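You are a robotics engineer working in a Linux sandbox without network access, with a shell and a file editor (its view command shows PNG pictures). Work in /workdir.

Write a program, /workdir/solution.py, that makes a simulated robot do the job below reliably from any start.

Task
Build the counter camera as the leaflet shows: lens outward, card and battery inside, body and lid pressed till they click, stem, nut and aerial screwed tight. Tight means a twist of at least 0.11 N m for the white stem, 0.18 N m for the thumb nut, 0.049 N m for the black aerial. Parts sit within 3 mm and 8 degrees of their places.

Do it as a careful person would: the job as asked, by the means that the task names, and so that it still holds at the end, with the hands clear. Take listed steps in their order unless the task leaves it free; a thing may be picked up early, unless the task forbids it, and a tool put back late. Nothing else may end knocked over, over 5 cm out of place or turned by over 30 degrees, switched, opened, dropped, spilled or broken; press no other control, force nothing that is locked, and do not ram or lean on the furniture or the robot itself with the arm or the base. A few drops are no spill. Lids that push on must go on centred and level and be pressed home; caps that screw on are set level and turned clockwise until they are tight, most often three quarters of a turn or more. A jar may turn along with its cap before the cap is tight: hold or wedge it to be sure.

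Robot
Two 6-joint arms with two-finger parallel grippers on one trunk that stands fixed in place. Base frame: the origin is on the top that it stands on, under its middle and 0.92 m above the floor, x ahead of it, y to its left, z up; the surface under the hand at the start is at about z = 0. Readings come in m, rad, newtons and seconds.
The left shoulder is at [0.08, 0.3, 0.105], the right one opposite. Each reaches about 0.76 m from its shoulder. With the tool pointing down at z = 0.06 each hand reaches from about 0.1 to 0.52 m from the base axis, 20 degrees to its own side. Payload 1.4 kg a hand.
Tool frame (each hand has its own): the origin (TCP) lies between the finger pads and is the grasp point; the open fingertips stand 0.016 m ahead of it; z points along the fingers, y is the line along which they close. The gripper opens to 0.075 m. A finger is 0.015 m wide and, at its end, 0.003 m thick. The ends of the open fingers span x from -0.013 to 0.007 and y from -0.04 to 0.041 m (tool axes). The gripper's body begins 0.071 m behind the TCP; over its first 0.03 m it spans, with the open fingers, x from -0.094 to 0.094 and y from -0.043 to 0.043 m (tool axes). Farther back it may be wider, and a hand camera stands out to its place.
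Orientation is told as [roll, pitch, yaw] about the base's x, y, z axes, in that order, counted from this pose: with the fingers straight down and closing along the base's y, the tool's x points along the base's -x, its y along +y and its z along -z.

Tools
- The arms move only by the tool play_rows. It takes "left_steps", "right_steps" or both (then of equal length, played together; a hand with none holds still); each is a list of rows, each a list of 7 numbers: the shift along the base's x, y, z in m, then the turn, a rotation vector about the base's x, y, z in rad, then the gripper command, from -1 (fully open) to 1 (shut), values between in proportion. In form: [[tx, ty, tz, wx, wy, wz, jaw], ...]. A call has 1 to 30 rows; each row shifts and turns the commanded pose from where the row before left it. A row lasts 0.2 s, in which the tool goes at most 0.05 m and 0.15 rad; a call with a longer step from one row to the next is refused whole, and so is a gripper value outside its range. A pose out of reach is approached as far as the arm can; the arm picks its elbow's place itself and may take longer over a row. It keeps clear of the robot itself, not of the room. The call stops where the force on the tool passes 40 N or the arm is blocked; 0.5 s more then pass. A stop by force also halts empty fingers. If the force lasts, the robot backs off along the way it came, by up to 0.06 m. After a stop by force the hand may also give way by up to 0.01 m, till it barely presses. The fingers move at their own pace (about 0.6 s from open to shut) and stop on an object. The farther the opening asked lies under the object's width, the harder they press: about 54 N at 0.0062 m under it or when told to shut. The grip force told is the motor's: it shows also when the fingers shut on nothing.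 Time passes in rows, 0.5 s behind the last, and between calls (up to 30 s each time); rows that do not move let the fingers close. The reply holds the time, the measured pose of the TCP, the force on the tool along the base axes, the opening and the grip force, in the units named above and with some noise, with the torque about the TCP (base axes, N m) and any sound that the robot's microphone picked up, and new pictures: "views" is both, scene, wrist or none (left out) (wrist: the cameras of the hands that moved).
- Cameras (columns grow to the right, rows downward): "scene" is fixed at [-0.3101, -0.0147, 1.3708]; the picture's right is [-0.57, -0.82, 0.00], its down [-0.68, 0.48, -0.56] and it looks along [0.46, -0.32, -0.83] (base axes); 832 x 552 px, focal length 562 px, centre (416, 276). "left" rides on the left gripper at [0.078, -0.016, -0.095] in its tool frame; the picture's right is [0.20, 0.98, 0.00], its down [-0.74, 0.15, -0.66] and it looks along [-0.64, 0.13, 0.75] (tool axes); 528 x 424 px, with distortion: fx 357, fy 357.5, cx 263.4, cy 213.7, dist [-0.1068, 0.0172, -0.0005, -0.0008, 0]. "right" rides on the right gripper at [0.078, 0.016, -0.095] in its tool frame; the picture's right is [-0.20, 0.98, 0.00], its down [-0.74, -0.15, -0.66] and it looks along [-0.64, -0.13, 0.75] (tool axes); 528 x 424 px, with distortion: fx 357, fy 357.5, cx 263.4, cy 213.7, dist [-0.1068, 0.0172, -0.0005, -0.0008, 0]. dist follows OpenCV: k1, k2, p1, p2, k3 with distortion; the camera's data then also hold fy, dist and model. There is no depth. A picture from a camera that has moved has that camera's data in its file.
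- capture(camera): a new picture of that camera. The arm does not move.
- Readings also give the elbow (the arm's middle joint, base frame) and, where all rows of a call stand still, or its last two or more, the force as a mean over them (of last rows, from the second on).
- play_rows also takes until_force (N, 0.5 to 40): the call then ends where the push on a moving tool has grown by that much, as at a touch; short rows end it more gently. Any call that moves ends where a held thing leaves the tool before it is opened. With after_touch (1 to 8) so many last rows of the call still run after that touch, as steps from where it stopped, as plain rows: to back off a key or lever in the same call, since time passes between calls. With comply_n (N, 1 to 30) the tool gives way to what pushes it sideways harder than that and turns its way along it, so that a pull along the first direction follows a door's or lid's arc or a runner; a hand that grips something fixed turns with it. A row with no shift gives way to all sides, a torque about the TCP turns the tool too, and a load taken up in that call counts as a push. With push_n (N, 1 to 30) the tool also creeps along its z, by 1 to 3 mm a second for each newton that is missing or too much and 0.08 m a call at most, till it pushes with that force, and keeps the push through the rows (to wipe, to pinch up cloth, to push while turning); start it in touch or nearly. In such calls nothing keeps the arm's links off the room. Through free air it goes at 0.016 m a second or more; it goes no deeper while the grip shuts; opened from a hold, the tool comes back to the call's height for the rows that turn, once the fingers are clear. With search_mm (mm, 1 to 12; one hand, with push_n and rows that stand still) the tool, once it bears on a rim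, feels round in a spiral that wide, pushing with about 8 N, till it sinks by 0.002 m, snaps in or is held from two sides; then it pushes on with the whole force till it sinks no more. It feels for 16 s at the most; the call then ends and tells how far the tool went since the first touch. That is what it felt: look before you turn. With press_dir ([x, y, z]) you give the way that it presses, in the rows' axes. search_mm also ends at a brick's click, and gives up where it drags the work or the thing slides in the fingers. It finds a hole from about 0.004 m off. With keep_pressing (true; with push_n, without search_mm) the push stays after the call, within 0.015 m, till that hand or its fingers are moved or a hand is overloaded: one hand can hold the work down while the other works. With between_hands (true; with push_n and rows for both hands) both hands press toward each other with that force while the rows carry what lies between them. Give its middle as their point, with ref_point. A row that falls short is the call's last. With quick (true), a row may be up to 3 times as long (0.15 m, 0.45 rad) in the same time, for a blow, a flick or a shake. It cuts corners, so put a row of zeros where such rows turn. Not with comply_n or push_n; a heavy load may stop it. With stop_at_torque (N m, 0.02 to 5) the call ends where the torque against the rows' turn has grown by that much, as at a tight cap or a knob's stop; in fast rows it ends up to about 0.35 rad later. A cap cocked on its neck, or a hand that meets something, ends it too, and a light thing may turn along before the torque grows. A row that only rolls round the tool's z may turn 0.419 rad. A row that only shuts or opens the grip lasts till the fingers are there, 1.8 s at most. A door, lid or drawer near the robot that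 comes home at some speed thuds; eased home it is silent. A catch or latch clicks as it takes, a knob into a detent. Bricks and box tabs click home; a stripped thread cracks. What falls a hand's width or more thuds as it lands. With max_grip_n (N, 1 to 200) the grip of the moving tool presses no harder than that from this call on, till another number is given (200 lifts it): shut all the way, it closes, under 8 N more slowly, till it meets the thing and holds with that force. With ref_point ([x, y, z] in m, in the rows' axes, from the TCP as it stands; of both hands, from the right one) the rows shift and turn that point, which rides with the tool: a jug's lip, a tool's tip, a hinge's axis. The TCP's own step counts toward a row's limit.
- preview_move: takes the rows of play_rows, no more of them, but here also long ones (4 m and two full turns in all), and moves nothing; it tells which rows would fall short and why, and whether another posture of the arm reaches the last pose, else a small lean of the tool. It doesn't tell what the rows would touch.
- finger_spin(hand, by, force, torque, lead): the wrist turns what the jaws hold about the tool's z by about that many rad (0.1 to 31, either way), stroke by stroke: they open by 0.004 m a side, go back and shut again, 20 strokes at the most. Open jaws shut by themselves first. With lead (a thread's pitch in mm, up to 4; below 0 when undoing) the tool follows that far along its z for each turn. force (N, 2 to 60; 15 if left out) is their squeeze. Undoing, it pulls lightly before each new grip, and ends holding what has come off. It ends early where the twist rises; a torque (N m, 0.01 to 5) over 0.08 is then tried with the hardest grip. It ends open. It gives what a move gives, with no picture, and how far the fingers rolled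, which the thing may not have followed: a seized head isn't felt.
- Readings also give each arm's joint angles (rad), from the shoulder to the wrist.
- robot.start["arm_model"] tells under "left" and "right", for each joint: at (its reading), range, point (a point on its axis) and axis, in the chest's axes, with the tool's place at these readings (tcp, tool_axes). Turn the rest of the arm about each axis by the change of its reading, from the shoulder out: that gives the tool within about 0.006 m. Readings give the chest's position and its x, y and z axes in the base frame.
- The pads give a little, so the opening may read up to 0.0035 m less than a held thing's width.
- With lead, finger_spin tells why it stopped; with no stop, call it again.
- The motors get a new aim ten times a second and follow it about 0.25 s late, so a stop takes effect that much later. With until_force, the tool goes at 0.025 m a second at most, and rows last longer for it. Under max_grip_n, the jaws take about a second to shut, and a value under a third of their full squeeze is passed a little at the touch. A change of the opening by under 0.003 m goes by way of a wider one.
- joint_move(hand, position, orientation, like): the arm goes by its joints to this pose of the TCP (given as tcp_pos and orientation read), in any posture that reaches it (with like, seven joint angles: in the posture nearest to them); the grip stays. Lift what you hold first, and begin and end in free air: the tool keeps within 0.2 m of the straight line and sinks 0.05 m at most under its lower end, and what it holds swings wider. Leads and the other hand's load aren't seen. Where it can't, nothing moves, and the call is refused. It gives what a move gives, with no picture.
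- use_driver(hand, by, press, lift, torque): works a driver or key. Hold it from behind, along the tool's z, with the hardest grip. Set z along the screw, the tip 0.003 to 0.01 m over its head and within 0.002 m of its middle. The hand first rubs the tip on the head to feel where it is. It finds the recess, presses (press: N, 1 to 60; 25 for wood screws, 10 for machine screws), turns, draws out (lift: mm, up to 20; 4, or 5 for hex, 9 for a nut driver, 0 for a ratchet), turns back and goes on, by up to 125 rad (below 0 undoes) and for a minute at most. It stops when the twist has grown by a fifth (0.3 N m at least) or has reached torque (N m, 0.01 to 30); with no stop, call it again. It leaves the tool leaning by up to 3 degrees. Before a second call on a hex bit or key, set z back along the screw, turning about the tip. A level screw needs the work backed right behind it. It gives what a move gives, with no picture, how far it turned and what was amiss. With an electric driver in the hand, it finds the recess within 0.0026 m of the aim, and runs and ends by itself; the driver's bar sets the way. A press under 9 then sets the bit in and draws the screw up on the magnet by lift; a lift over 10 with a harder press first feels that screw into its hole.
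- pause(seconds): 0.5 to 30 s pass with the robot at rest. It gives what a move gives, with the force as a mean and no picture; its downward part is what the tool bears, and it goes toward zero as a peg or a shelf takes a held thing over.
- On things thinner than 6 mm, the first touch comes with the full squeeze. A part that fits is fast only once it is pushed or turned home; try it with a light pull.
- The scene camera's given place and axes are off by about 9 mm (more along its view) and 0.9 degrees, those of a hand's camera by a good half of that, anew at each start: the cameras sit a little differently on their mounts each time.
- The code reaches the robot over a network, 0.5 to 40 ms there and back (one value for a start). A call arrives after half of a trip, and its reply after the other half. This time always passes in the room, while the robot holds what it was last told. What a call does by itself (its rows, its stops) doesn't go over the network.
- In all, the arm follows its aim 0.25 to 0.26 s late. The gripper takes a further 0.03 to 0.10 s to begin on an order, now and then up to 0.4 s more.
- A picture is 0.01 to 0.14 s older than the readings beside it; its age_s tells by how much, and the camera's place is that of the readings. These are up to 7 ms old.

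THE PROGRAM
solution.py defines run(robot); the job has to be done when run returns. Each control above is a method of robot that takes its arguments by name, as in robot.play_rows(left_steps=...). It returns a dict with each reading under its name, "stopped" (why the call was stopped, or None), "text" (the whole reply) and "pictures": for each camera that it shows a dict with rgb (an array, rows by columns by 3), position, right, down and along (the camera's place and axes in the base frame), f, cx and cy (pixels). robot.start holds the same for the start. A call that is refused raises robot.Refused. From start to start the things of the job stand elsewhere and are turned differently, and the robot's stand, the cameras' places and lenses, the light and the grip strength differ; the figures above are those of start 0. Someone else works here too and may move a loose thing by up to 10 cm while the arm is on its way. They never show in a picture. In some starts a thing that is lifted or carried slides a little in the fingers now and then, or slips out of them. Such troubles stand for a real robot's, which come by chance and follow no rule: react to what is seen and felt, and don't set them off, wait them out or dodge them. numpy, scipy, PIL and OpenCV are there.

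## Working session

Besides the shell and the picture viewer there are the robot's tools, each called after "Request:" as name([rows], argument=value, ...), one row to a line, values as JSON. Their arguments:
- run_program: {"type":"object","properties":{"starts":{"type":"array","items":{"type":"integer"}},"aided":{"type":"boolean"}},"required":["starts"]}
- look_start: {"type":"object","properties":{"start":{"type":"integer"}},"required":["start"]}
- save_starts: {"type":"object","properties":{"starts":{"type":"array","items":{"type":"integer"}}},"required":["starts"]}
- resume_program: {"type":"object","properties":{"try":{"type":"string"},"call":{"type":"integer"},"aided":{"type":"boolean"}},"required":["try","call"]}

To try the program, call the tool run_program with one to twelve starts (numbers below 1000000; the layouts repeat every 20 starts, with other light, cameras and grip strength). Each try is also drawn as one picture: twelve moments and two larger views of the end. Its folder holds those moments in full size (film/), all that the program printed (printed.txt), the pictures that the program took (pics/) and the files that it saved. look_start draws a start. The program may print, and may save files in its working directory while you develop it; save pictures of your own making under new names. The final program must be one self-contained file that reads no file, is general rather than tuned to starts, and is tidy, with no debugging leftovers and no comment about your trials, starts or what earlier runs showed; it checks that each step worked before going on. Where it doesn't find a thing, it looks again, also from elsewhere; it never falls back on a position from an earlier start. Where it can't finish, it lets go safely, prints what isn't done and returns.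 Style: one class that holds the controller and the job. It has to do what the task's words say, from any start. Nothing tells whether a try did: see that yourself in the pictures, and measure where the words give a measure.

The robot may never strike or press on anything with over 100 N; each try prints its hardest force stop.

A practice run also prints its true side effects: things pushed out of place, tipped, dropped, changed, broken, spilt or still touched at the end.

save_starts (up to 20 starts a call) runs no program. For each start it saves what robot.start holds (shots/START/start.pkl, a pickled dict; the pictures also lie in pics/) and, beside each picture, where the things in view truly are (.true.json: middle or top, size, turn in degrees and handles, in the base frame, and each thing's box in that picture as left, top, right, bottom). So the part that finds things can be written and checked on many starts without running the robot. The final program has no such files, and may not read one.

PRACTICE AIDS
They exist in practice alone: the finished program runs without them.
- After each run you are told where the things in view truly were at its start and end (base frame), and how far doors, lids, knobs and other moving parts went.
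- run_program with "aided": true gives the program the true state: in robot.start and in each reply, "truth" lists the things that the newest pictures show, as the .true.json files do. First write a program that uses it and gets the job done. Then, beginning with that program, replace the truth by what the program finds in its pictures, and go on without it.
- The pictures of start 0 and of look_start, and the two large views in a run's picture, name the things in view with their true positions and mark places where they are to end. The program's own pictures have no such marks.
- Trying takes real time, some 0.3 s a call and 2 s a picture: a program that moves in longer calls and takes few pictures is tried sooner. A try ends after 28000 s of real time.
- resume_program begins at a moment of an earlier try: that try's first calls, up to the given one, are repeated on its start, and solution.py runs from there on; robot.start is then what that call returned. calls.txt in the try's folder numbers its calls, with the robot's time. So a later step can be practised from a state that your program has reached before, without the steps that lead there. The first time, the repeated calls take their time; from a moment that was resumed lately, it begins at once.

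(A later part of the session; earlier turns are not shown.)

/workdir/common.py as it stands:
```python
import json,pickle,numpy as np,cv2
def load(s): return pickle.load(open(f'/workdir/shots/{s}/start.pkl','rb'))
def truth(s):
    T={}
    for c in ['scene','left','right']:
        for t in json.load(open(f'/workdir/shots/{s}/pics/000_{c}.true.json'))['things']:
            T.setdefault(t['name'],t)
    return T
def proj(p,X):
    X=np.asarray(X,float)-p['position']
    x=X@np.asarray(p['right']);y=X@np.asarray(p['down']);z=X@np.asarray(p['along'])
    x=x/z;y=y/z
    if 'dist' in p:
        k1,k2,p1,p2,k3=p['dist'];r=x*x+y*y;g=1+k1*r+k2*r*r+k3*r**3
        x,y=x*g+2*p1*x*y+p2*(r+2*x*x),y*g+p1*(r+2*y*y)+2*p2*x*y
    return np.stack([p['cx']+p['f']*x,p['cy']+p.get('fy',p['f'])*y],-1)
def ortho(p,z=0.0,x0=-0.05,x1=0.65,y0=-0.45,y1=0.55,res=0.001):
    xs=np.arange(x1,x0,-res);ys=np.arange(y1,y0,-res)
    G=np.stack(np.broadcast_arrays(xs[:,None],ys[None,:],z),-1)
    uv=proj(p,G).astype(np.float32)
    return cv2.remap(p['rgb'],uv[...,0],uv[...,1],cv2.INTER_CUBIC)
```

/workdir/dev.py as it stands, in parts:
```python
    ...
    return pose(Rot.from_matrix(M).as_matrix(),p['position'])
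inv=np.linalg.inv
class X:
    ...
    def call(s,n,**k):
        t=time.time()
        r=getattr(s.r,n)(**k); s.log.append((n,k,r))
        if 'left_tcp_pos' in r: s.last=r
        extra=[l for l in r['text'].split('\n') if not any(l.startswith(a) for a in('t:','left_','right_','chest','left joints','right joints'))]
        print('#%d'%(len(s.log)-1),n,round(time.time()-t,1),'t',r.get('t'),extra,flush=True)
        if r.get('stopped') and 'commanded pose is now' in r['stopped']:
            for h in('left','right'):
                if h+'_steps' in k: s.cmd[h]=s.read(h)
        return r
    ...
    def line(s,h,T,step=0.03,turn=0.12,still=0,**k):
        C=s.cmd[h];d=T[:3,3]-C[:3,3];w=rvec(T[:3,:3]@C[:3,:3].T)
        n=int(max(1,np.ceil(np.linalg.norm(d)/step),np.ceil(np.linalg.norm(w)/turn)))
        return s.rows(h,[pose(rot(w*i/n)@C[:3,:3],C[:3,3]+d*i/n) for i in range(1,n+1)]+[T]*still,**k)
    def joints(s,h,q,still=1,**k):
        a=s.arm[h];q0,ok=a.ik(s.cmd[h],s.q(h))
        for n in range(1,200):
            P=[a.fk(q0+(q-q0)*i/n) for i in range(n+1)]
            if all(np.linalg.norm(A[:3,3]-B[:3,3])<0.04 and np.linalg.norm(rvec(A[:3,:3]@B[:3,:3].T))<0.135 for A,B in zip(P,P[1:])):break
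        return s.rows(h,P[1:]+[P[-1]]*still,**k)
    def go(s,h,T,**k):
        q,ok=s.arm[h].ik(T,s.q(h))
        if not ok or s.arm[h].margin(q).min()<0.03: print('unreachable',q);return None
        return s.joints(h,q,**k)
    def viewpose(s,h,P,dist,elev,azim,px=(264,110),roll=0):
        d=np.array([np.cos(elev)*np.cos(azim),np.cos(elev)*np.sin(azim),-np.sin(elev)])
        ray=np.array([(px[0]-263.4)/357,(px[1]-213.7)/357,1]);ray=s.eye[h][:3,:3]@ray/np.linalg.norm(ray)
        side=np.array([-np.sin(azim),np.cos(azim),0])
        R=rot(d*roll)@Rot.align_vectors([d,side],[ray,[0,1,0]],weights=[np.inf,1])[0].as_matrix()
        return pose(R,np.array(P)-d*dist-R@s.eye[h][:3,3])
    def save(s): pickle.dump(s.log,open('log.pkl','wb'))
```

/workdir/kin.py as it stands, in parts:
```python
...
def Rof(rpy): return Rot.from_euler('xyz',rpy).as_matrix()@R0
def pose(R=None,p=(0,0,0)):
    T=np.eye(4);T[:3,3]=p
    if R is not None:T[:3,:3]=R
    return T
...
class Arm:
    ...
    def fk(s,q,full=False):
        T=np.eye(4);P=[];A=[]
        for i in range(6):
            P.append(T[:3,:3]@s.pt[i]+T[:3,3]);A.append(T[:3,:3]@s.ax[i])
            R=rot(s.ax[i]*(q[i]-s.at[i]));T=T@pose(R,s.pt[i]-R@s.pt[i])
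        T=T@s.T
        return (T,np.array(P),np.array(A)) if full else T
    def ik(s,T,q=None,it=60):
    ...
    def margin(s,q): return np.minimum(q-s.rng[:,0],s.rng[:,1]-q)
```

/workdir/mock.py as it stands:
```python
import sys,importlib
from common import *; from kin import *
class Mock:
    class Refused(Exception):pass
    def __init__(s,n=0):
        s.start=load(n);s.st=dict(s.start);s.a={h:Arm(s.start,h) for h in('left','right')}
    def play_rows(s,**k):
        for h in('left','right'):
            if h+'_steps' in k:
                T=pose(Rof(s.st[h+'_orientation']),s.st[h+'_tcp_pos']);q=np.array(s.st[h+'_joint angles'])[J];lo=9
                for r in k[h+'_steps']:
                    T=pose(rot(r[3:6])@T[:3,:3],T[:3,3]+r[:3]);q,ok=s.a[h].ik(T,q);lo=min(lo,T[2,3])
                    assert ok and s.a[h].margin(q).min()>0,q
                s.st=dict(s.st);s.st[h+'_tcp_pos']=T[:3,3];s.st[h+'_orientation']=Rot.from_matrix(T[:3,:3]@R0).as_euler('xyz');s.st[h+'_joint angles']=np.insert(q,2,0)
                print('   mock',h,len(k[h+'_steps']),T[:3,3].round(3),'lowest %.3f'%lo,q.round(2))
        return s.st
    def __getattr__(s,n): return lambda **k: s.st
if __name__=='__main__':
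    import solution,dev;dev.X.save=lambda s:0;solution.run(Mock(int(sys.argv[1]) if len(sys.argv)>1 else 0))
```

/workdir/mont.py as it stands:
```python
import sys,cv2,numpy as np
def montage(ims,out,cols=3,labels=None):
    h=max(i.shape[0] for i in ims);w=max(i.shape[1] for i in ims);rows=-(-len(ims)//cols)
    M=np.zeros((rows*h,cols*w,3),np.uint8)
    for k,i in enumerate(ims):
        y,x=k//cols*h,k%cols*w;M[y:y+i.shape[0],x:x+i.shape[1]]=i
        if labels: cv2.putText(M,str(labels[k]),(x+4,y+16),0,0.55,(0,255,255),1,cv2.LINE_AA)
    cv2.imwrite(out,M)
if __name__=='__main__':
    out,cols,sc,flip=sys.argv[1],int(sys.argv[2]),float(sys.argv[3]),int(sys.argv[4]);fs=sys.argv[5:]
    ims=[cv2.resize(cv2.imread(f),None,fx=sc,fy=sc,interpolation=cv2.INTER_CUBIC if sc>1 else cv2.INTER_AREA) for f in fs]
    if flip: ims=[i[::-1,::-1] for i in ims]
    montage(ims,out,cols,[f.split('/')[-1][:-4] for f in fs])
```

```bash
cd /workdir; sed -i "s/        print('#%d'%(len(s.log)-1),n,round(time.time()-t,1),'t',r.get('t'),extra,flush=True)/        say('#%d'%(len(s.log)-1),n,round(time.time()-t,1),'t',r.get('t'),extra)/; s/^inv=np.linalg.inv/inv=np.linalg.inv\ndef say(*a):\n    with open('log.txt','a') as f: print(*a,file=f)/" dev.py; python3 -c "
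import pickle,numpy as np
np.set_printoptions(linewidth=200,suppress=True,precision=1)
for s in (0,1):
    R=pickle.load(open(f'runs/004_start{s}/rec.pkl','rb'));q0=R[22][1]
    print('start',s)
    for tag,qc,qr,F,T in R:
        if s==1 and tag=='far':continue
        print('%-6s'%tag,' '.join('%6.1f'%v for v in (qc-q0)*1000) if s==0 else '',' | ',' '.join('%6.1f'%v for v in (qr-(q0 if tag!='far' else qc))*1000),*((F,T) if s==0 else ()))
"; python3 mont.py v/a.png 4 0.9 1 $(ls runs/004_start0/pics/*right.png | grep -v 000_ | head -12)
```

```text
start 0
all       4.0    4.0   -4.0    8.0    8.0    8.0  |    -2.1    2.6   -3.5    4.9   -2.1    0.9 [-0.6, -0.2, -0.4] [-0.01, 0.02, 0.0]
all       8.0    8.0   -8.0   16.0   16.0   16.0  |     4.0    4.0   -3.6   11.2    9.8    4.0 [0.2, -0.2, 0.1] [-0.03, 0.03, -0.04]
all      12.0   12.0  -12.0   24.0   24.0   24.0  |     7.0    8.2   -6.4   22.5   17.1   18.0 [-1.2, 1.5, -0.8] [-0.02, 0.03, 0.0]
all      16.0   16.0  -16.0   32.0   32.0   32.0  |    13.1   15.1  -11.2   28.5   28.3   29.2 [-0.4, 0.7, -0.4] [-0.04, 0.0, 0.0]
all      24.0   24.0  -24.0   48.0   48.0   48.0  |    20.0   20.0  -17.3   42.2   40.2   43.2 [-0.4, 1.5, -0.1] [-0.02, -0.01, -0.03]
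all      32.0   32.0  -32.0   64.0   64.0   64.0  |    31.9   29.2  -27.8   61.4   58.3   60.2 [-0.2, 1.9, 0.4] [-0.03, 0.0, -0.02]
all      28.0   28.0  -28.0   56.0   56.0   56.0  |    31.4   28.2  -26.5   53.9   57.0   59.8 [0.1, -0.3, 0.3] [0.02, 0.03, 0.02]
all      24.0   24.0  -24.0   48.0   48.0   48.0  |    26.9   28.0  -26.3   47.8   52.2   50.2 [1.2, -0.8, -0.1] [0.0, -0.05, 0.02]
all      20.0   20.0  -20.0   40.0   40.0   40.0  |    23.8   22.9  -20.8   42.3   44.4   45.0 [-2.0, 0.5, -1.4] [-0.01, -0.05, 0.05]
all      16.0   16.0  -16.0   32.0   32.0   32.0  |    23.3   21.0  -18.8   35.7   40.8   42.5 [0.6, -0.5, 1.5] [-0.01, -0.01, 0.03]
all      12.0   12.0  -12.0   24.0   24.0   24.0  |    15.0   18.1  -15.8   28.1   28.5   29.1 [1.1, -1.0, 0.6] [0.0, 0.01, 0.02]
all       8.0    8.0   -8.0   16.0   16.0   16.0  |    12.0   17.5  -14.1   18.3   23.5   21.0 [0.4, -1.1, 0.7] [0.05, 0.01, -0.01]
all       4.0    4.0   -4.0    8.0    8.0    8.0  |     6.0   12.5   -9.4   12.5    9.9    8.0 [1.7, -1.3, 0.3] [0.02, -0.01, 0.02]
all       0.0    0.0    0.0    0.0    0.0    0.0  |     4.0    9.9   -6.4    5.7    4.5    0.0 [0.1, -1.3, -0.3] [0.01, -0.03, 0.04]
all      -8.0   -8.0    8.0  -16.0  -16.0  -16.0  |    -3.2   -4.9    4.5  -14.9   -7.4  -10.2 [1.1, -1.1, 1.2] [0.02, 0.0, 0.01]
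all     -16.0  -16.0   16.0  -32.0  -32.0  -32.0  |   -14.5  -10.6   10.2  -26.4  -28.4  -30.4 [1.0, -1.0, 1.0] [0.06, -0.01, -0.01]
all     -12.0  -12.0   12.0  -24.0  -24.0  -24.0  |   -10.0   -8.6    8.7  -24.8  -27.3  -28.9 [-0.1, -0.3, 0.5] [0.0, -0.02, -0.03]
all      -8.0   -8.0    8.0  -16.0  -16.0  -16.0  |    -9.4   -4.9    5.3  -16.2  -20.3  -18.4 [0.4, 0.1, -0.8] [0.03, 0.0, -0.02]
all      -4.0   -4.0    4.0   -8.0   -8.0   -8.0  |    -4.9   -3.6    4.5   -7.4  -10.6   -8.9 [0.1, 1.5, -0.9] [-0.08, 0.01, -0.04]
all       0.0    0.0    0.0    0.0    0.0    0.0  |    -0.4    0.9   -1.6   -2.4   -2.0   -1.4 [2.4, -2.6, 1.5] [-0.01, 0.03, -0.07]
all       4.0    4.0   -4.0    8.0    8.0    8.0  |     2.6    2.2   -2.8    4.8    3.4    6.6 [-1.8, 3.2, -1.0] [-0.02, 0.03, -0.07]
all       8.0    8.0   -8.0   16.0   16.0   16.0  |     4.5    2.4   -2.4   11.5    7.6   13.5 [-0.6, 1.0, 0.2] [-0.05, -0.02, 0.0]
all       0.0    0.0    0.0    0.0    0.0    0.0  |     0.7    3.0   -4.0    5.1    1.9    1.7 [-1.5, -0.5, -0.3] [0.02, 0.01, -0.01]
pause     0.0    0.0    0.0    0.0    0.0    0.0  |     0.4    2.8   -3.8    5.1    1.9    1.4 [-0.7, -0.2, 0.8] [0.02, -0.01, 0.03]
pause     0.0    0.0    0.0    0.0    0.0    0.0  |     0.4    2.8   -3.8    5.1    1.9    1.4 [0.8, -0.6, -0.3] [0.04, -0.03, -0.01]
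pause     0.0    0.0    0.0    0.0    0.0    0.0  |     0.4    2.8   -3.3    4.7    1.9    1.4 [0.0, -0.1, -1.1] [0.06, 0.0, 0.02]
dither    0.0    0.0    0.0    0.0    0.0    0.0  |     3.6    1.9   -2.3    1.4    0.1    1.6 [-0.7, 0.3, -0.4] [0.04, 0.02, -0.01]
dither    0.0    0.0    0.0    0.0    0.0    0.0  |     2.0    0.8   -0.3    1.6    2.1    2.0 [0.0, -0.1, 0.4] [0.01, -0.01, 0.0]
dither    0.0    0.0    0.0    0.0    0.0    0.0  |    -0.1    1.3   -1.2    1.9   -0.1   -0.1 [0.8, 1.0, -0.1] [0.0, 0.01, -0.02]
dither    0.0    0.0    0.0    0.0    0.0    0.0  |     1.7   -0.5    2.1   -1.4    3.2    1.7 [1.2, -0.6, -0.2] [-0.03, 0.04, -0.01]
dither    0.0    0.0    0.0    0.0    0.0    0.0  |     1.7    2.8   -2.6   -1.2    0.1    0.7 [0.2, -0.2, 0.8] [0.03, -0.01, 0.03]
dither    0.0    0.0    0.0    0.0    0.0    0.0  |    -1.8    0.5    1.8   -3.4   -2.4   -4.7 [0.8, 0.0, -0.2] [0.03, 0.02, 0.0]
far    -667.9 -663.1  212.2   64.1 -361.2 -716.7  |   -14.5    0.1    1.4   -1.1   -4.9  -13.8 [0.4, -0.4, 0.6] [-0.07, 0.03, -0.03]
far    -613.4   49.3  -70.5 -288.7  -27.2 -201.7  |    -9.6   -1.0    9.2   -7.1   -7.6   -7.0 [-0.1, 0.5, 0.7] [-0.03, 0.02, 0.0]
far    -359.6 -713.8  397.3 -213.9  319.9  187.6  |   -13.9   -6.0   -3.0    2.0  -15.0  -13.1 [-0.5, -0.4, -0.8] [0.03, -0.01, -0.04]
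far    -523.8 -489.5  197.3   -2.0 -379.3 -638.7  |     4.0   -6.0    8.0   -5.7    4.9    2.9 [-1.3, 0.1, -0.2] [-0.03, 0.0, 0.02]
far    -453.7   59.2 -235.0 -195.2  286.7  385.9  |    -0.6   -2.8    8.3   -0.4   -2.3   -0.0 [-1.2, 0.6, -1.3] [-0.03, 0.02, -0.02]
far    -404.0 -152.7   80.2 -362.0 -138.5 -397.6  |    -0.3    6.7   -6.5    1.0    7.6    3.1 [1.0, 0.3, 1.1] [-0.01, 0.04, 0.03]
far    -290.7 -213.2   72.1  -51.6  178.8  508.9  |     2.7    3.1    0.5   -0.9    0.0    2.6 [0.1, -0.1, -0.7] [-0.01, -0.01, -0.01]
far    -207.7   85.2 -239.4 -307.0   73.2   11.7  |    -4.7   -8.2    8.2    2.9    0.9    1.4 [-0.4, 0.5, -1.0] [-0.05, 0.02, 0.03]
far    -739.3 -439.9  321.2 -145.1 -178.9  -72.2  |     9.7    6.1   -3.0   -4.4    9.8    6.5 [0.7, -0.7, 0.6] [0.02, 0.01, 0.0]
far    -217.5  -69.2  113.8 -587.4    7.7   52.1  |     1.9   -3.3    8.2   -0.5   -3.4    2.4 [-0.6, -0.1, -0.2] [-0.01, 0.01, -0.01]
far    -262.5 -179.3   25.3 -334.1 -220.2 -309.4  |     2.8    2.8    9.5   -8.3    2.4    6.7 [0.0, 0.0, -0.7] [0.0, 0.0, 0.03]
far    -384.1 -343.6   -3.3  140.9 -165.5 -177.1  |     4.1   -2.9    7.6   -6.7   -3.2   -3.4 [0.7, -0.2, 0.4] [-0.03, -0.03, -0.02]
far    -398.5 -130.6 -192.3  104.5  -27.7  -48.6  |     3.6   -7.5   10.1   -0.3   -5.5   -4.1 [1.1, 0.7, 2.0] [0.02, 0.03, -0.03]
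far    -161.4 -149.1  -77.2  -42.2  404.0  442.6  |    -4.5    2.6   -6.8    6.5   -5.2   -3.5 [0.1, 0.4, 1.3] [-0.01, 0.03, -0.02]
start 1
all      |     3.7    2.1   -0.8    5.3    7.5    8.7
all      |     6.0    1.9   -1.2    9.1   12.4   10.0
all      |    12.4    9.6   -3.7   16.6   19.7   23.5
all      |    12.6   12.3   -9.0   25.8   24.7   29.7
all      |    21.3   21.1  -19.1   41.0   40.5   44.5
all      |    28.3   28.6  -25.9   57.0   60.5   56.7
all      |    26.7   29.3  -26.3   56.5   58.5   57.0
all      |    22.2   27.8  -26.0   51.3   51.6   45.5
all      |    19.3   28.2  -26.0   48.4   46.8   44.6
all      |    16.4   22.1  -18.5   35.9   39.2   34.6
all      |    12.1   16.3  -16.5   32.2   25.1   24.2
all      |    13.7   14.8  -13.3   23.1   21.3   20.8
all      |     8.3    7.6   -5.4    9.6   12.4   11.4
all      |    -0.8    5.0   -2.3    3.4    1.4   -2.8
all      |    -7.2   -5.8    8.3  -15.2  -15.2  -16.2
all      |   -11.1   -9.6   12.8  -30.0  -28.2  -28.1
all      |    -9.4   -8.2   11.2  -25.7  -24.9  -25.3
all      |    -4.6   -8.6   12.4  -23.6  -17.5  -12.6
all      |    -5.4   -7.1    8.4  -14.8  -10.3   -8.5
all      |    -3.7    2.1   -1.2   -0.0   -4.2   -1.7
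all      |    -0.5    1.8   -1.5    4.0    4.0    1.5
all      |     5.9    1.4   -1.4    6.6    9.9   12.9
all      |     2.4    2.4   -2.2    2.9    0.3    4.4
pause    |     2.1    2.1   -2.0    2.9    0.3    4.1
pause    |     2.1    2.1   -2.0    2.9    0.3    4.1
pause    |     2.1    2.1   -1.5    2.5    0.3    4.1
dither   |     1.5    0.5    0.3   -0.8    0.1    1.5
dither   |    -2.0    1.5    0.1   -1.7   -2.3   -3.0
dither   |     1.2    3.6   -2.8    1.2    0.0    1.2
dither   |     0.9   -0.9    0.7   -2.8    0.2    0.9
dither   |     2.1    4.3   -5.9    3.8    4.3    4.1
dither   |     2.7    0.2   -2.7    1.5    0.1    0.7
```

View /workdir/v/a.png

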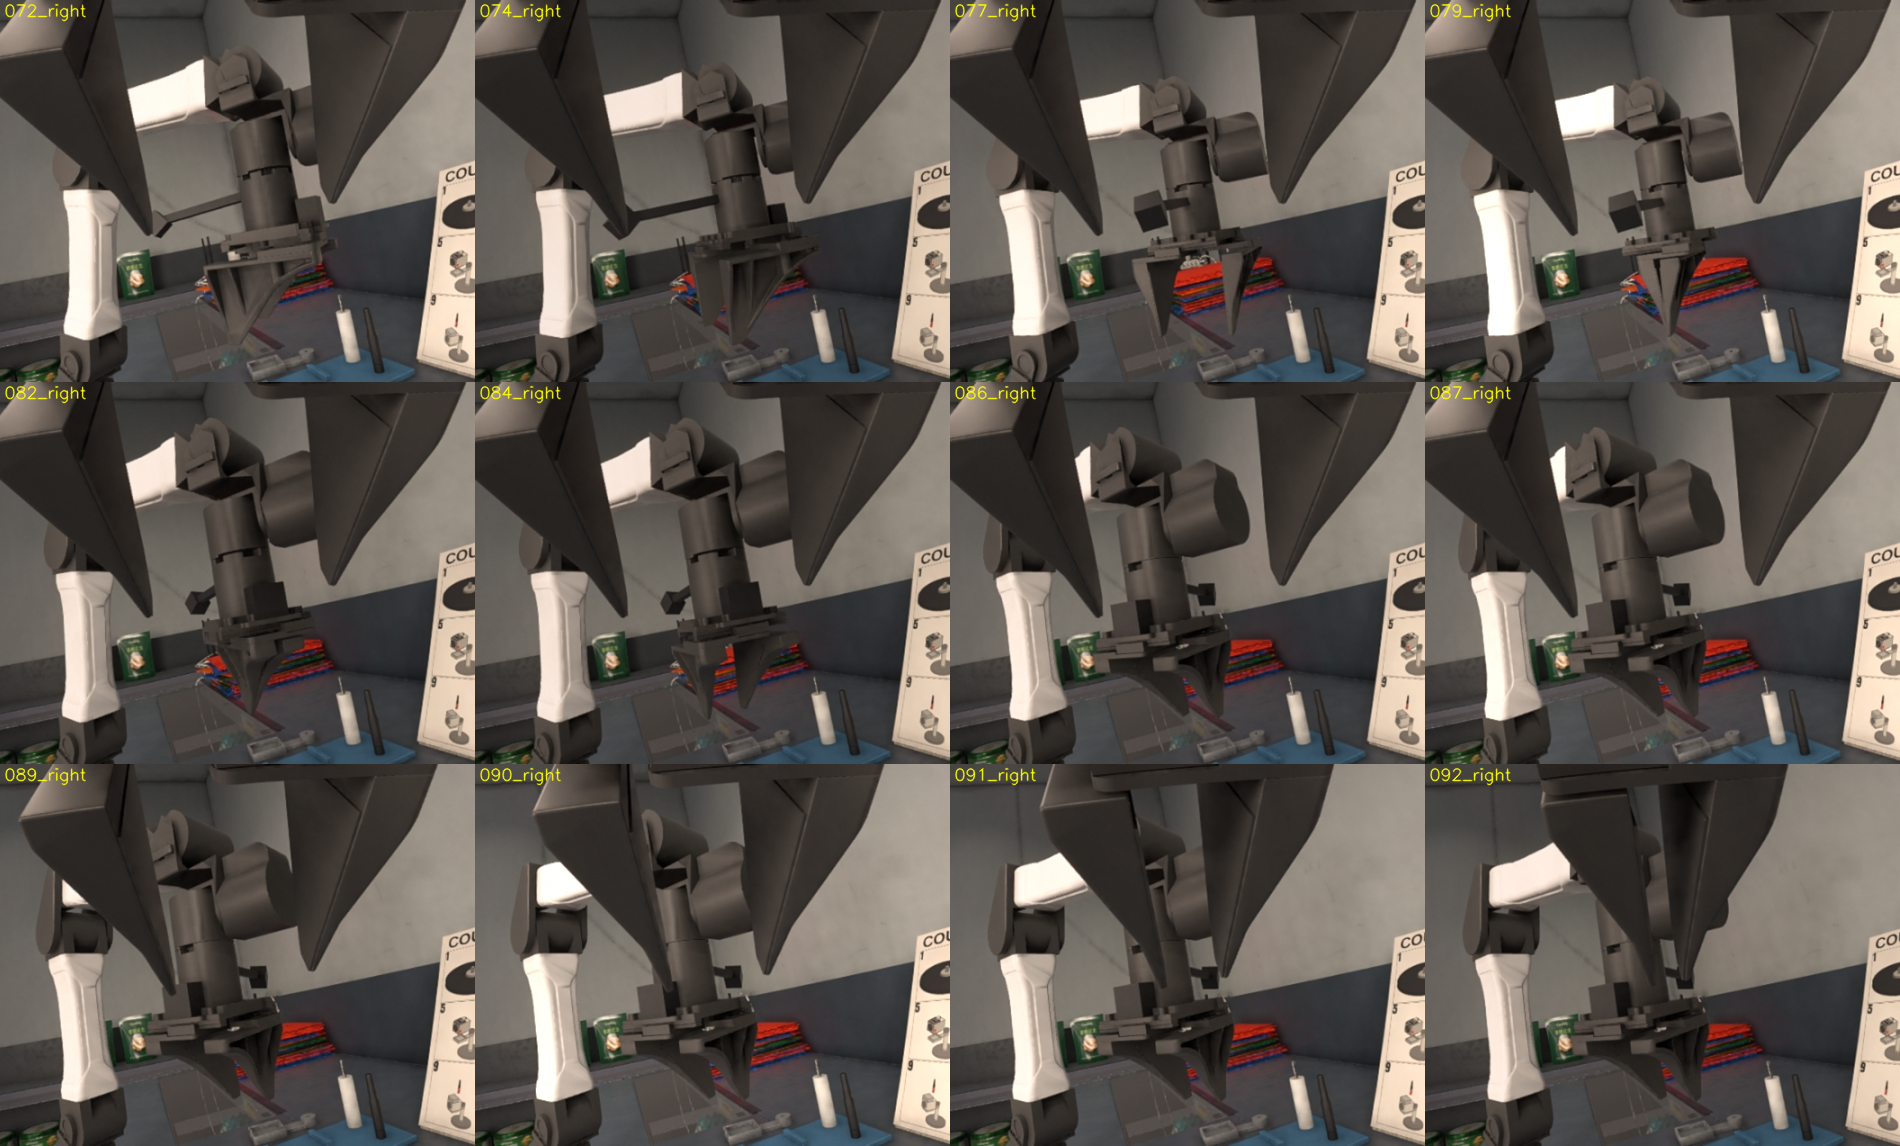

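```bash
cd /workdir; cat > solution.py <<'E'
import sys; sys.path.insert(0,'/workdir')
from dev import *
D=np.radians
HP=np.array([[0,.042,.016],[0,-.042,.016],[.05,.07,-.07],[-.05,.07,-.07],[.05,-.07,-.07],[-.05,-.07,-.07],[.095,0,-.09],[0,0,-.18]])
def safe(T):
    P=HP@T[:3,:3].T+T[:3,3]
    zmin=np.where((P[:,1]>0.1)&(P[:,0]>0.3),0.135,0.095)
    return (P[:,2]>zmin).all() and (P[:,0]<0.47+0.5*P[:,2]).all() and (np.hypot(P[:,0],P[:,1])>0.13).all()
def run(robot):
    x=X(robot)
    tr={t['name']:t['centre'] for t in robot.start.get('truth',[])} or {'round black foot':[.3,0,0],'a':[.3,.2,0],'b':[.3,-.2,0]}
    tr={k:v for k,v in tr.items() if 'bag' not in k and 'tray' not in k}
    rng=np.random.default_rng(int(tr['round black foot'][0]*1e3))
    try:
        for h,sg in(('left',1),('right',-1)):
            x.go(h,pose(Rof([0,-0.5,0.4*sg]),[0.3,0.4*sg,0.24]))
        for h,sg in(('left',1),('right',-1)):
            a=x.arm[h];n=0;home=x.q(h)
            names=[k for k,v in tr.items() if v[1]*sg>-0.2]
            while n<45:
                name=names[n%len(names)] if rng.random()<0.97 else names[rng.integers(len(names))]
                P=np.array(tr[name]);az=np.arctan2(P[1]-.3*sg,P[0]-.06)
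                T=x.viewpose(h,P,rng.uniform(.17,.33),D(rng.uniform(30,85)),az+D(rng.uniform(-120,120)),px=(rng.uniform(200,330),rng.uniform(80,150)),roll=D(rng.uniform(-25,25)))
                if not safe(T):continue
                q,ok=a.ik(T,a.at,it=25)
                if not ok or a.margin(q).min()<0.06 or T[1,3]*sg<-0.16:continue
                q0=x.q(h)
                if not all(safe(a.fk(q0+(q-q0)*u)) for u in np.linspace(0.15,1,8)):continue
                x.jaw[h]=-1 if n%5 else float(rng.uniform(-.5,1))
                x.joints(h,q,still=2,views='wrist');n+=1;say('look',name)
            q0=x.q(h);up=q0.copy();up[1:5]=home[1:5];up[1]-=0.1;up[2]-=0.1
            x.line(h,pose(x.cmd[h][:3,:3],x.cmd[h][:3,3]));x.joints(h,up);x.joints(h,home)
    finally:
        x.save()
E
time python3 mock.py | tail -5; rm -f log.txt
```

```text
   mock right 9 [ 0.269 -0.153  0.168] lowest 0.167 [0.46 0.02 1.64 1.43 1.49 0.64]
   mock right 9 [ 0.288 -0.026  0.128] lowest 0.128 [0.75 0.52 1.18 1.46 1.33 0.13]
   mock right 1 [ 0.288 -0.026  0.128] lowest 0.128 [0.75 0.52 1.18 1.46 1.33 0.13]
   mock right 7 [ 0.241 -0.124  0.295] lowest 0.162 [ 0.75 -0.34  1.5   1.29  1.57  0.13]
   mock right 9 [ 0.3  -0.4   0.24] lowest 0.240 [-0.39 -0.24  1.6   1.29  1.57  0.  ]
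real	0m4.677s
user	0m4.652s
sys	0m0.111s
```

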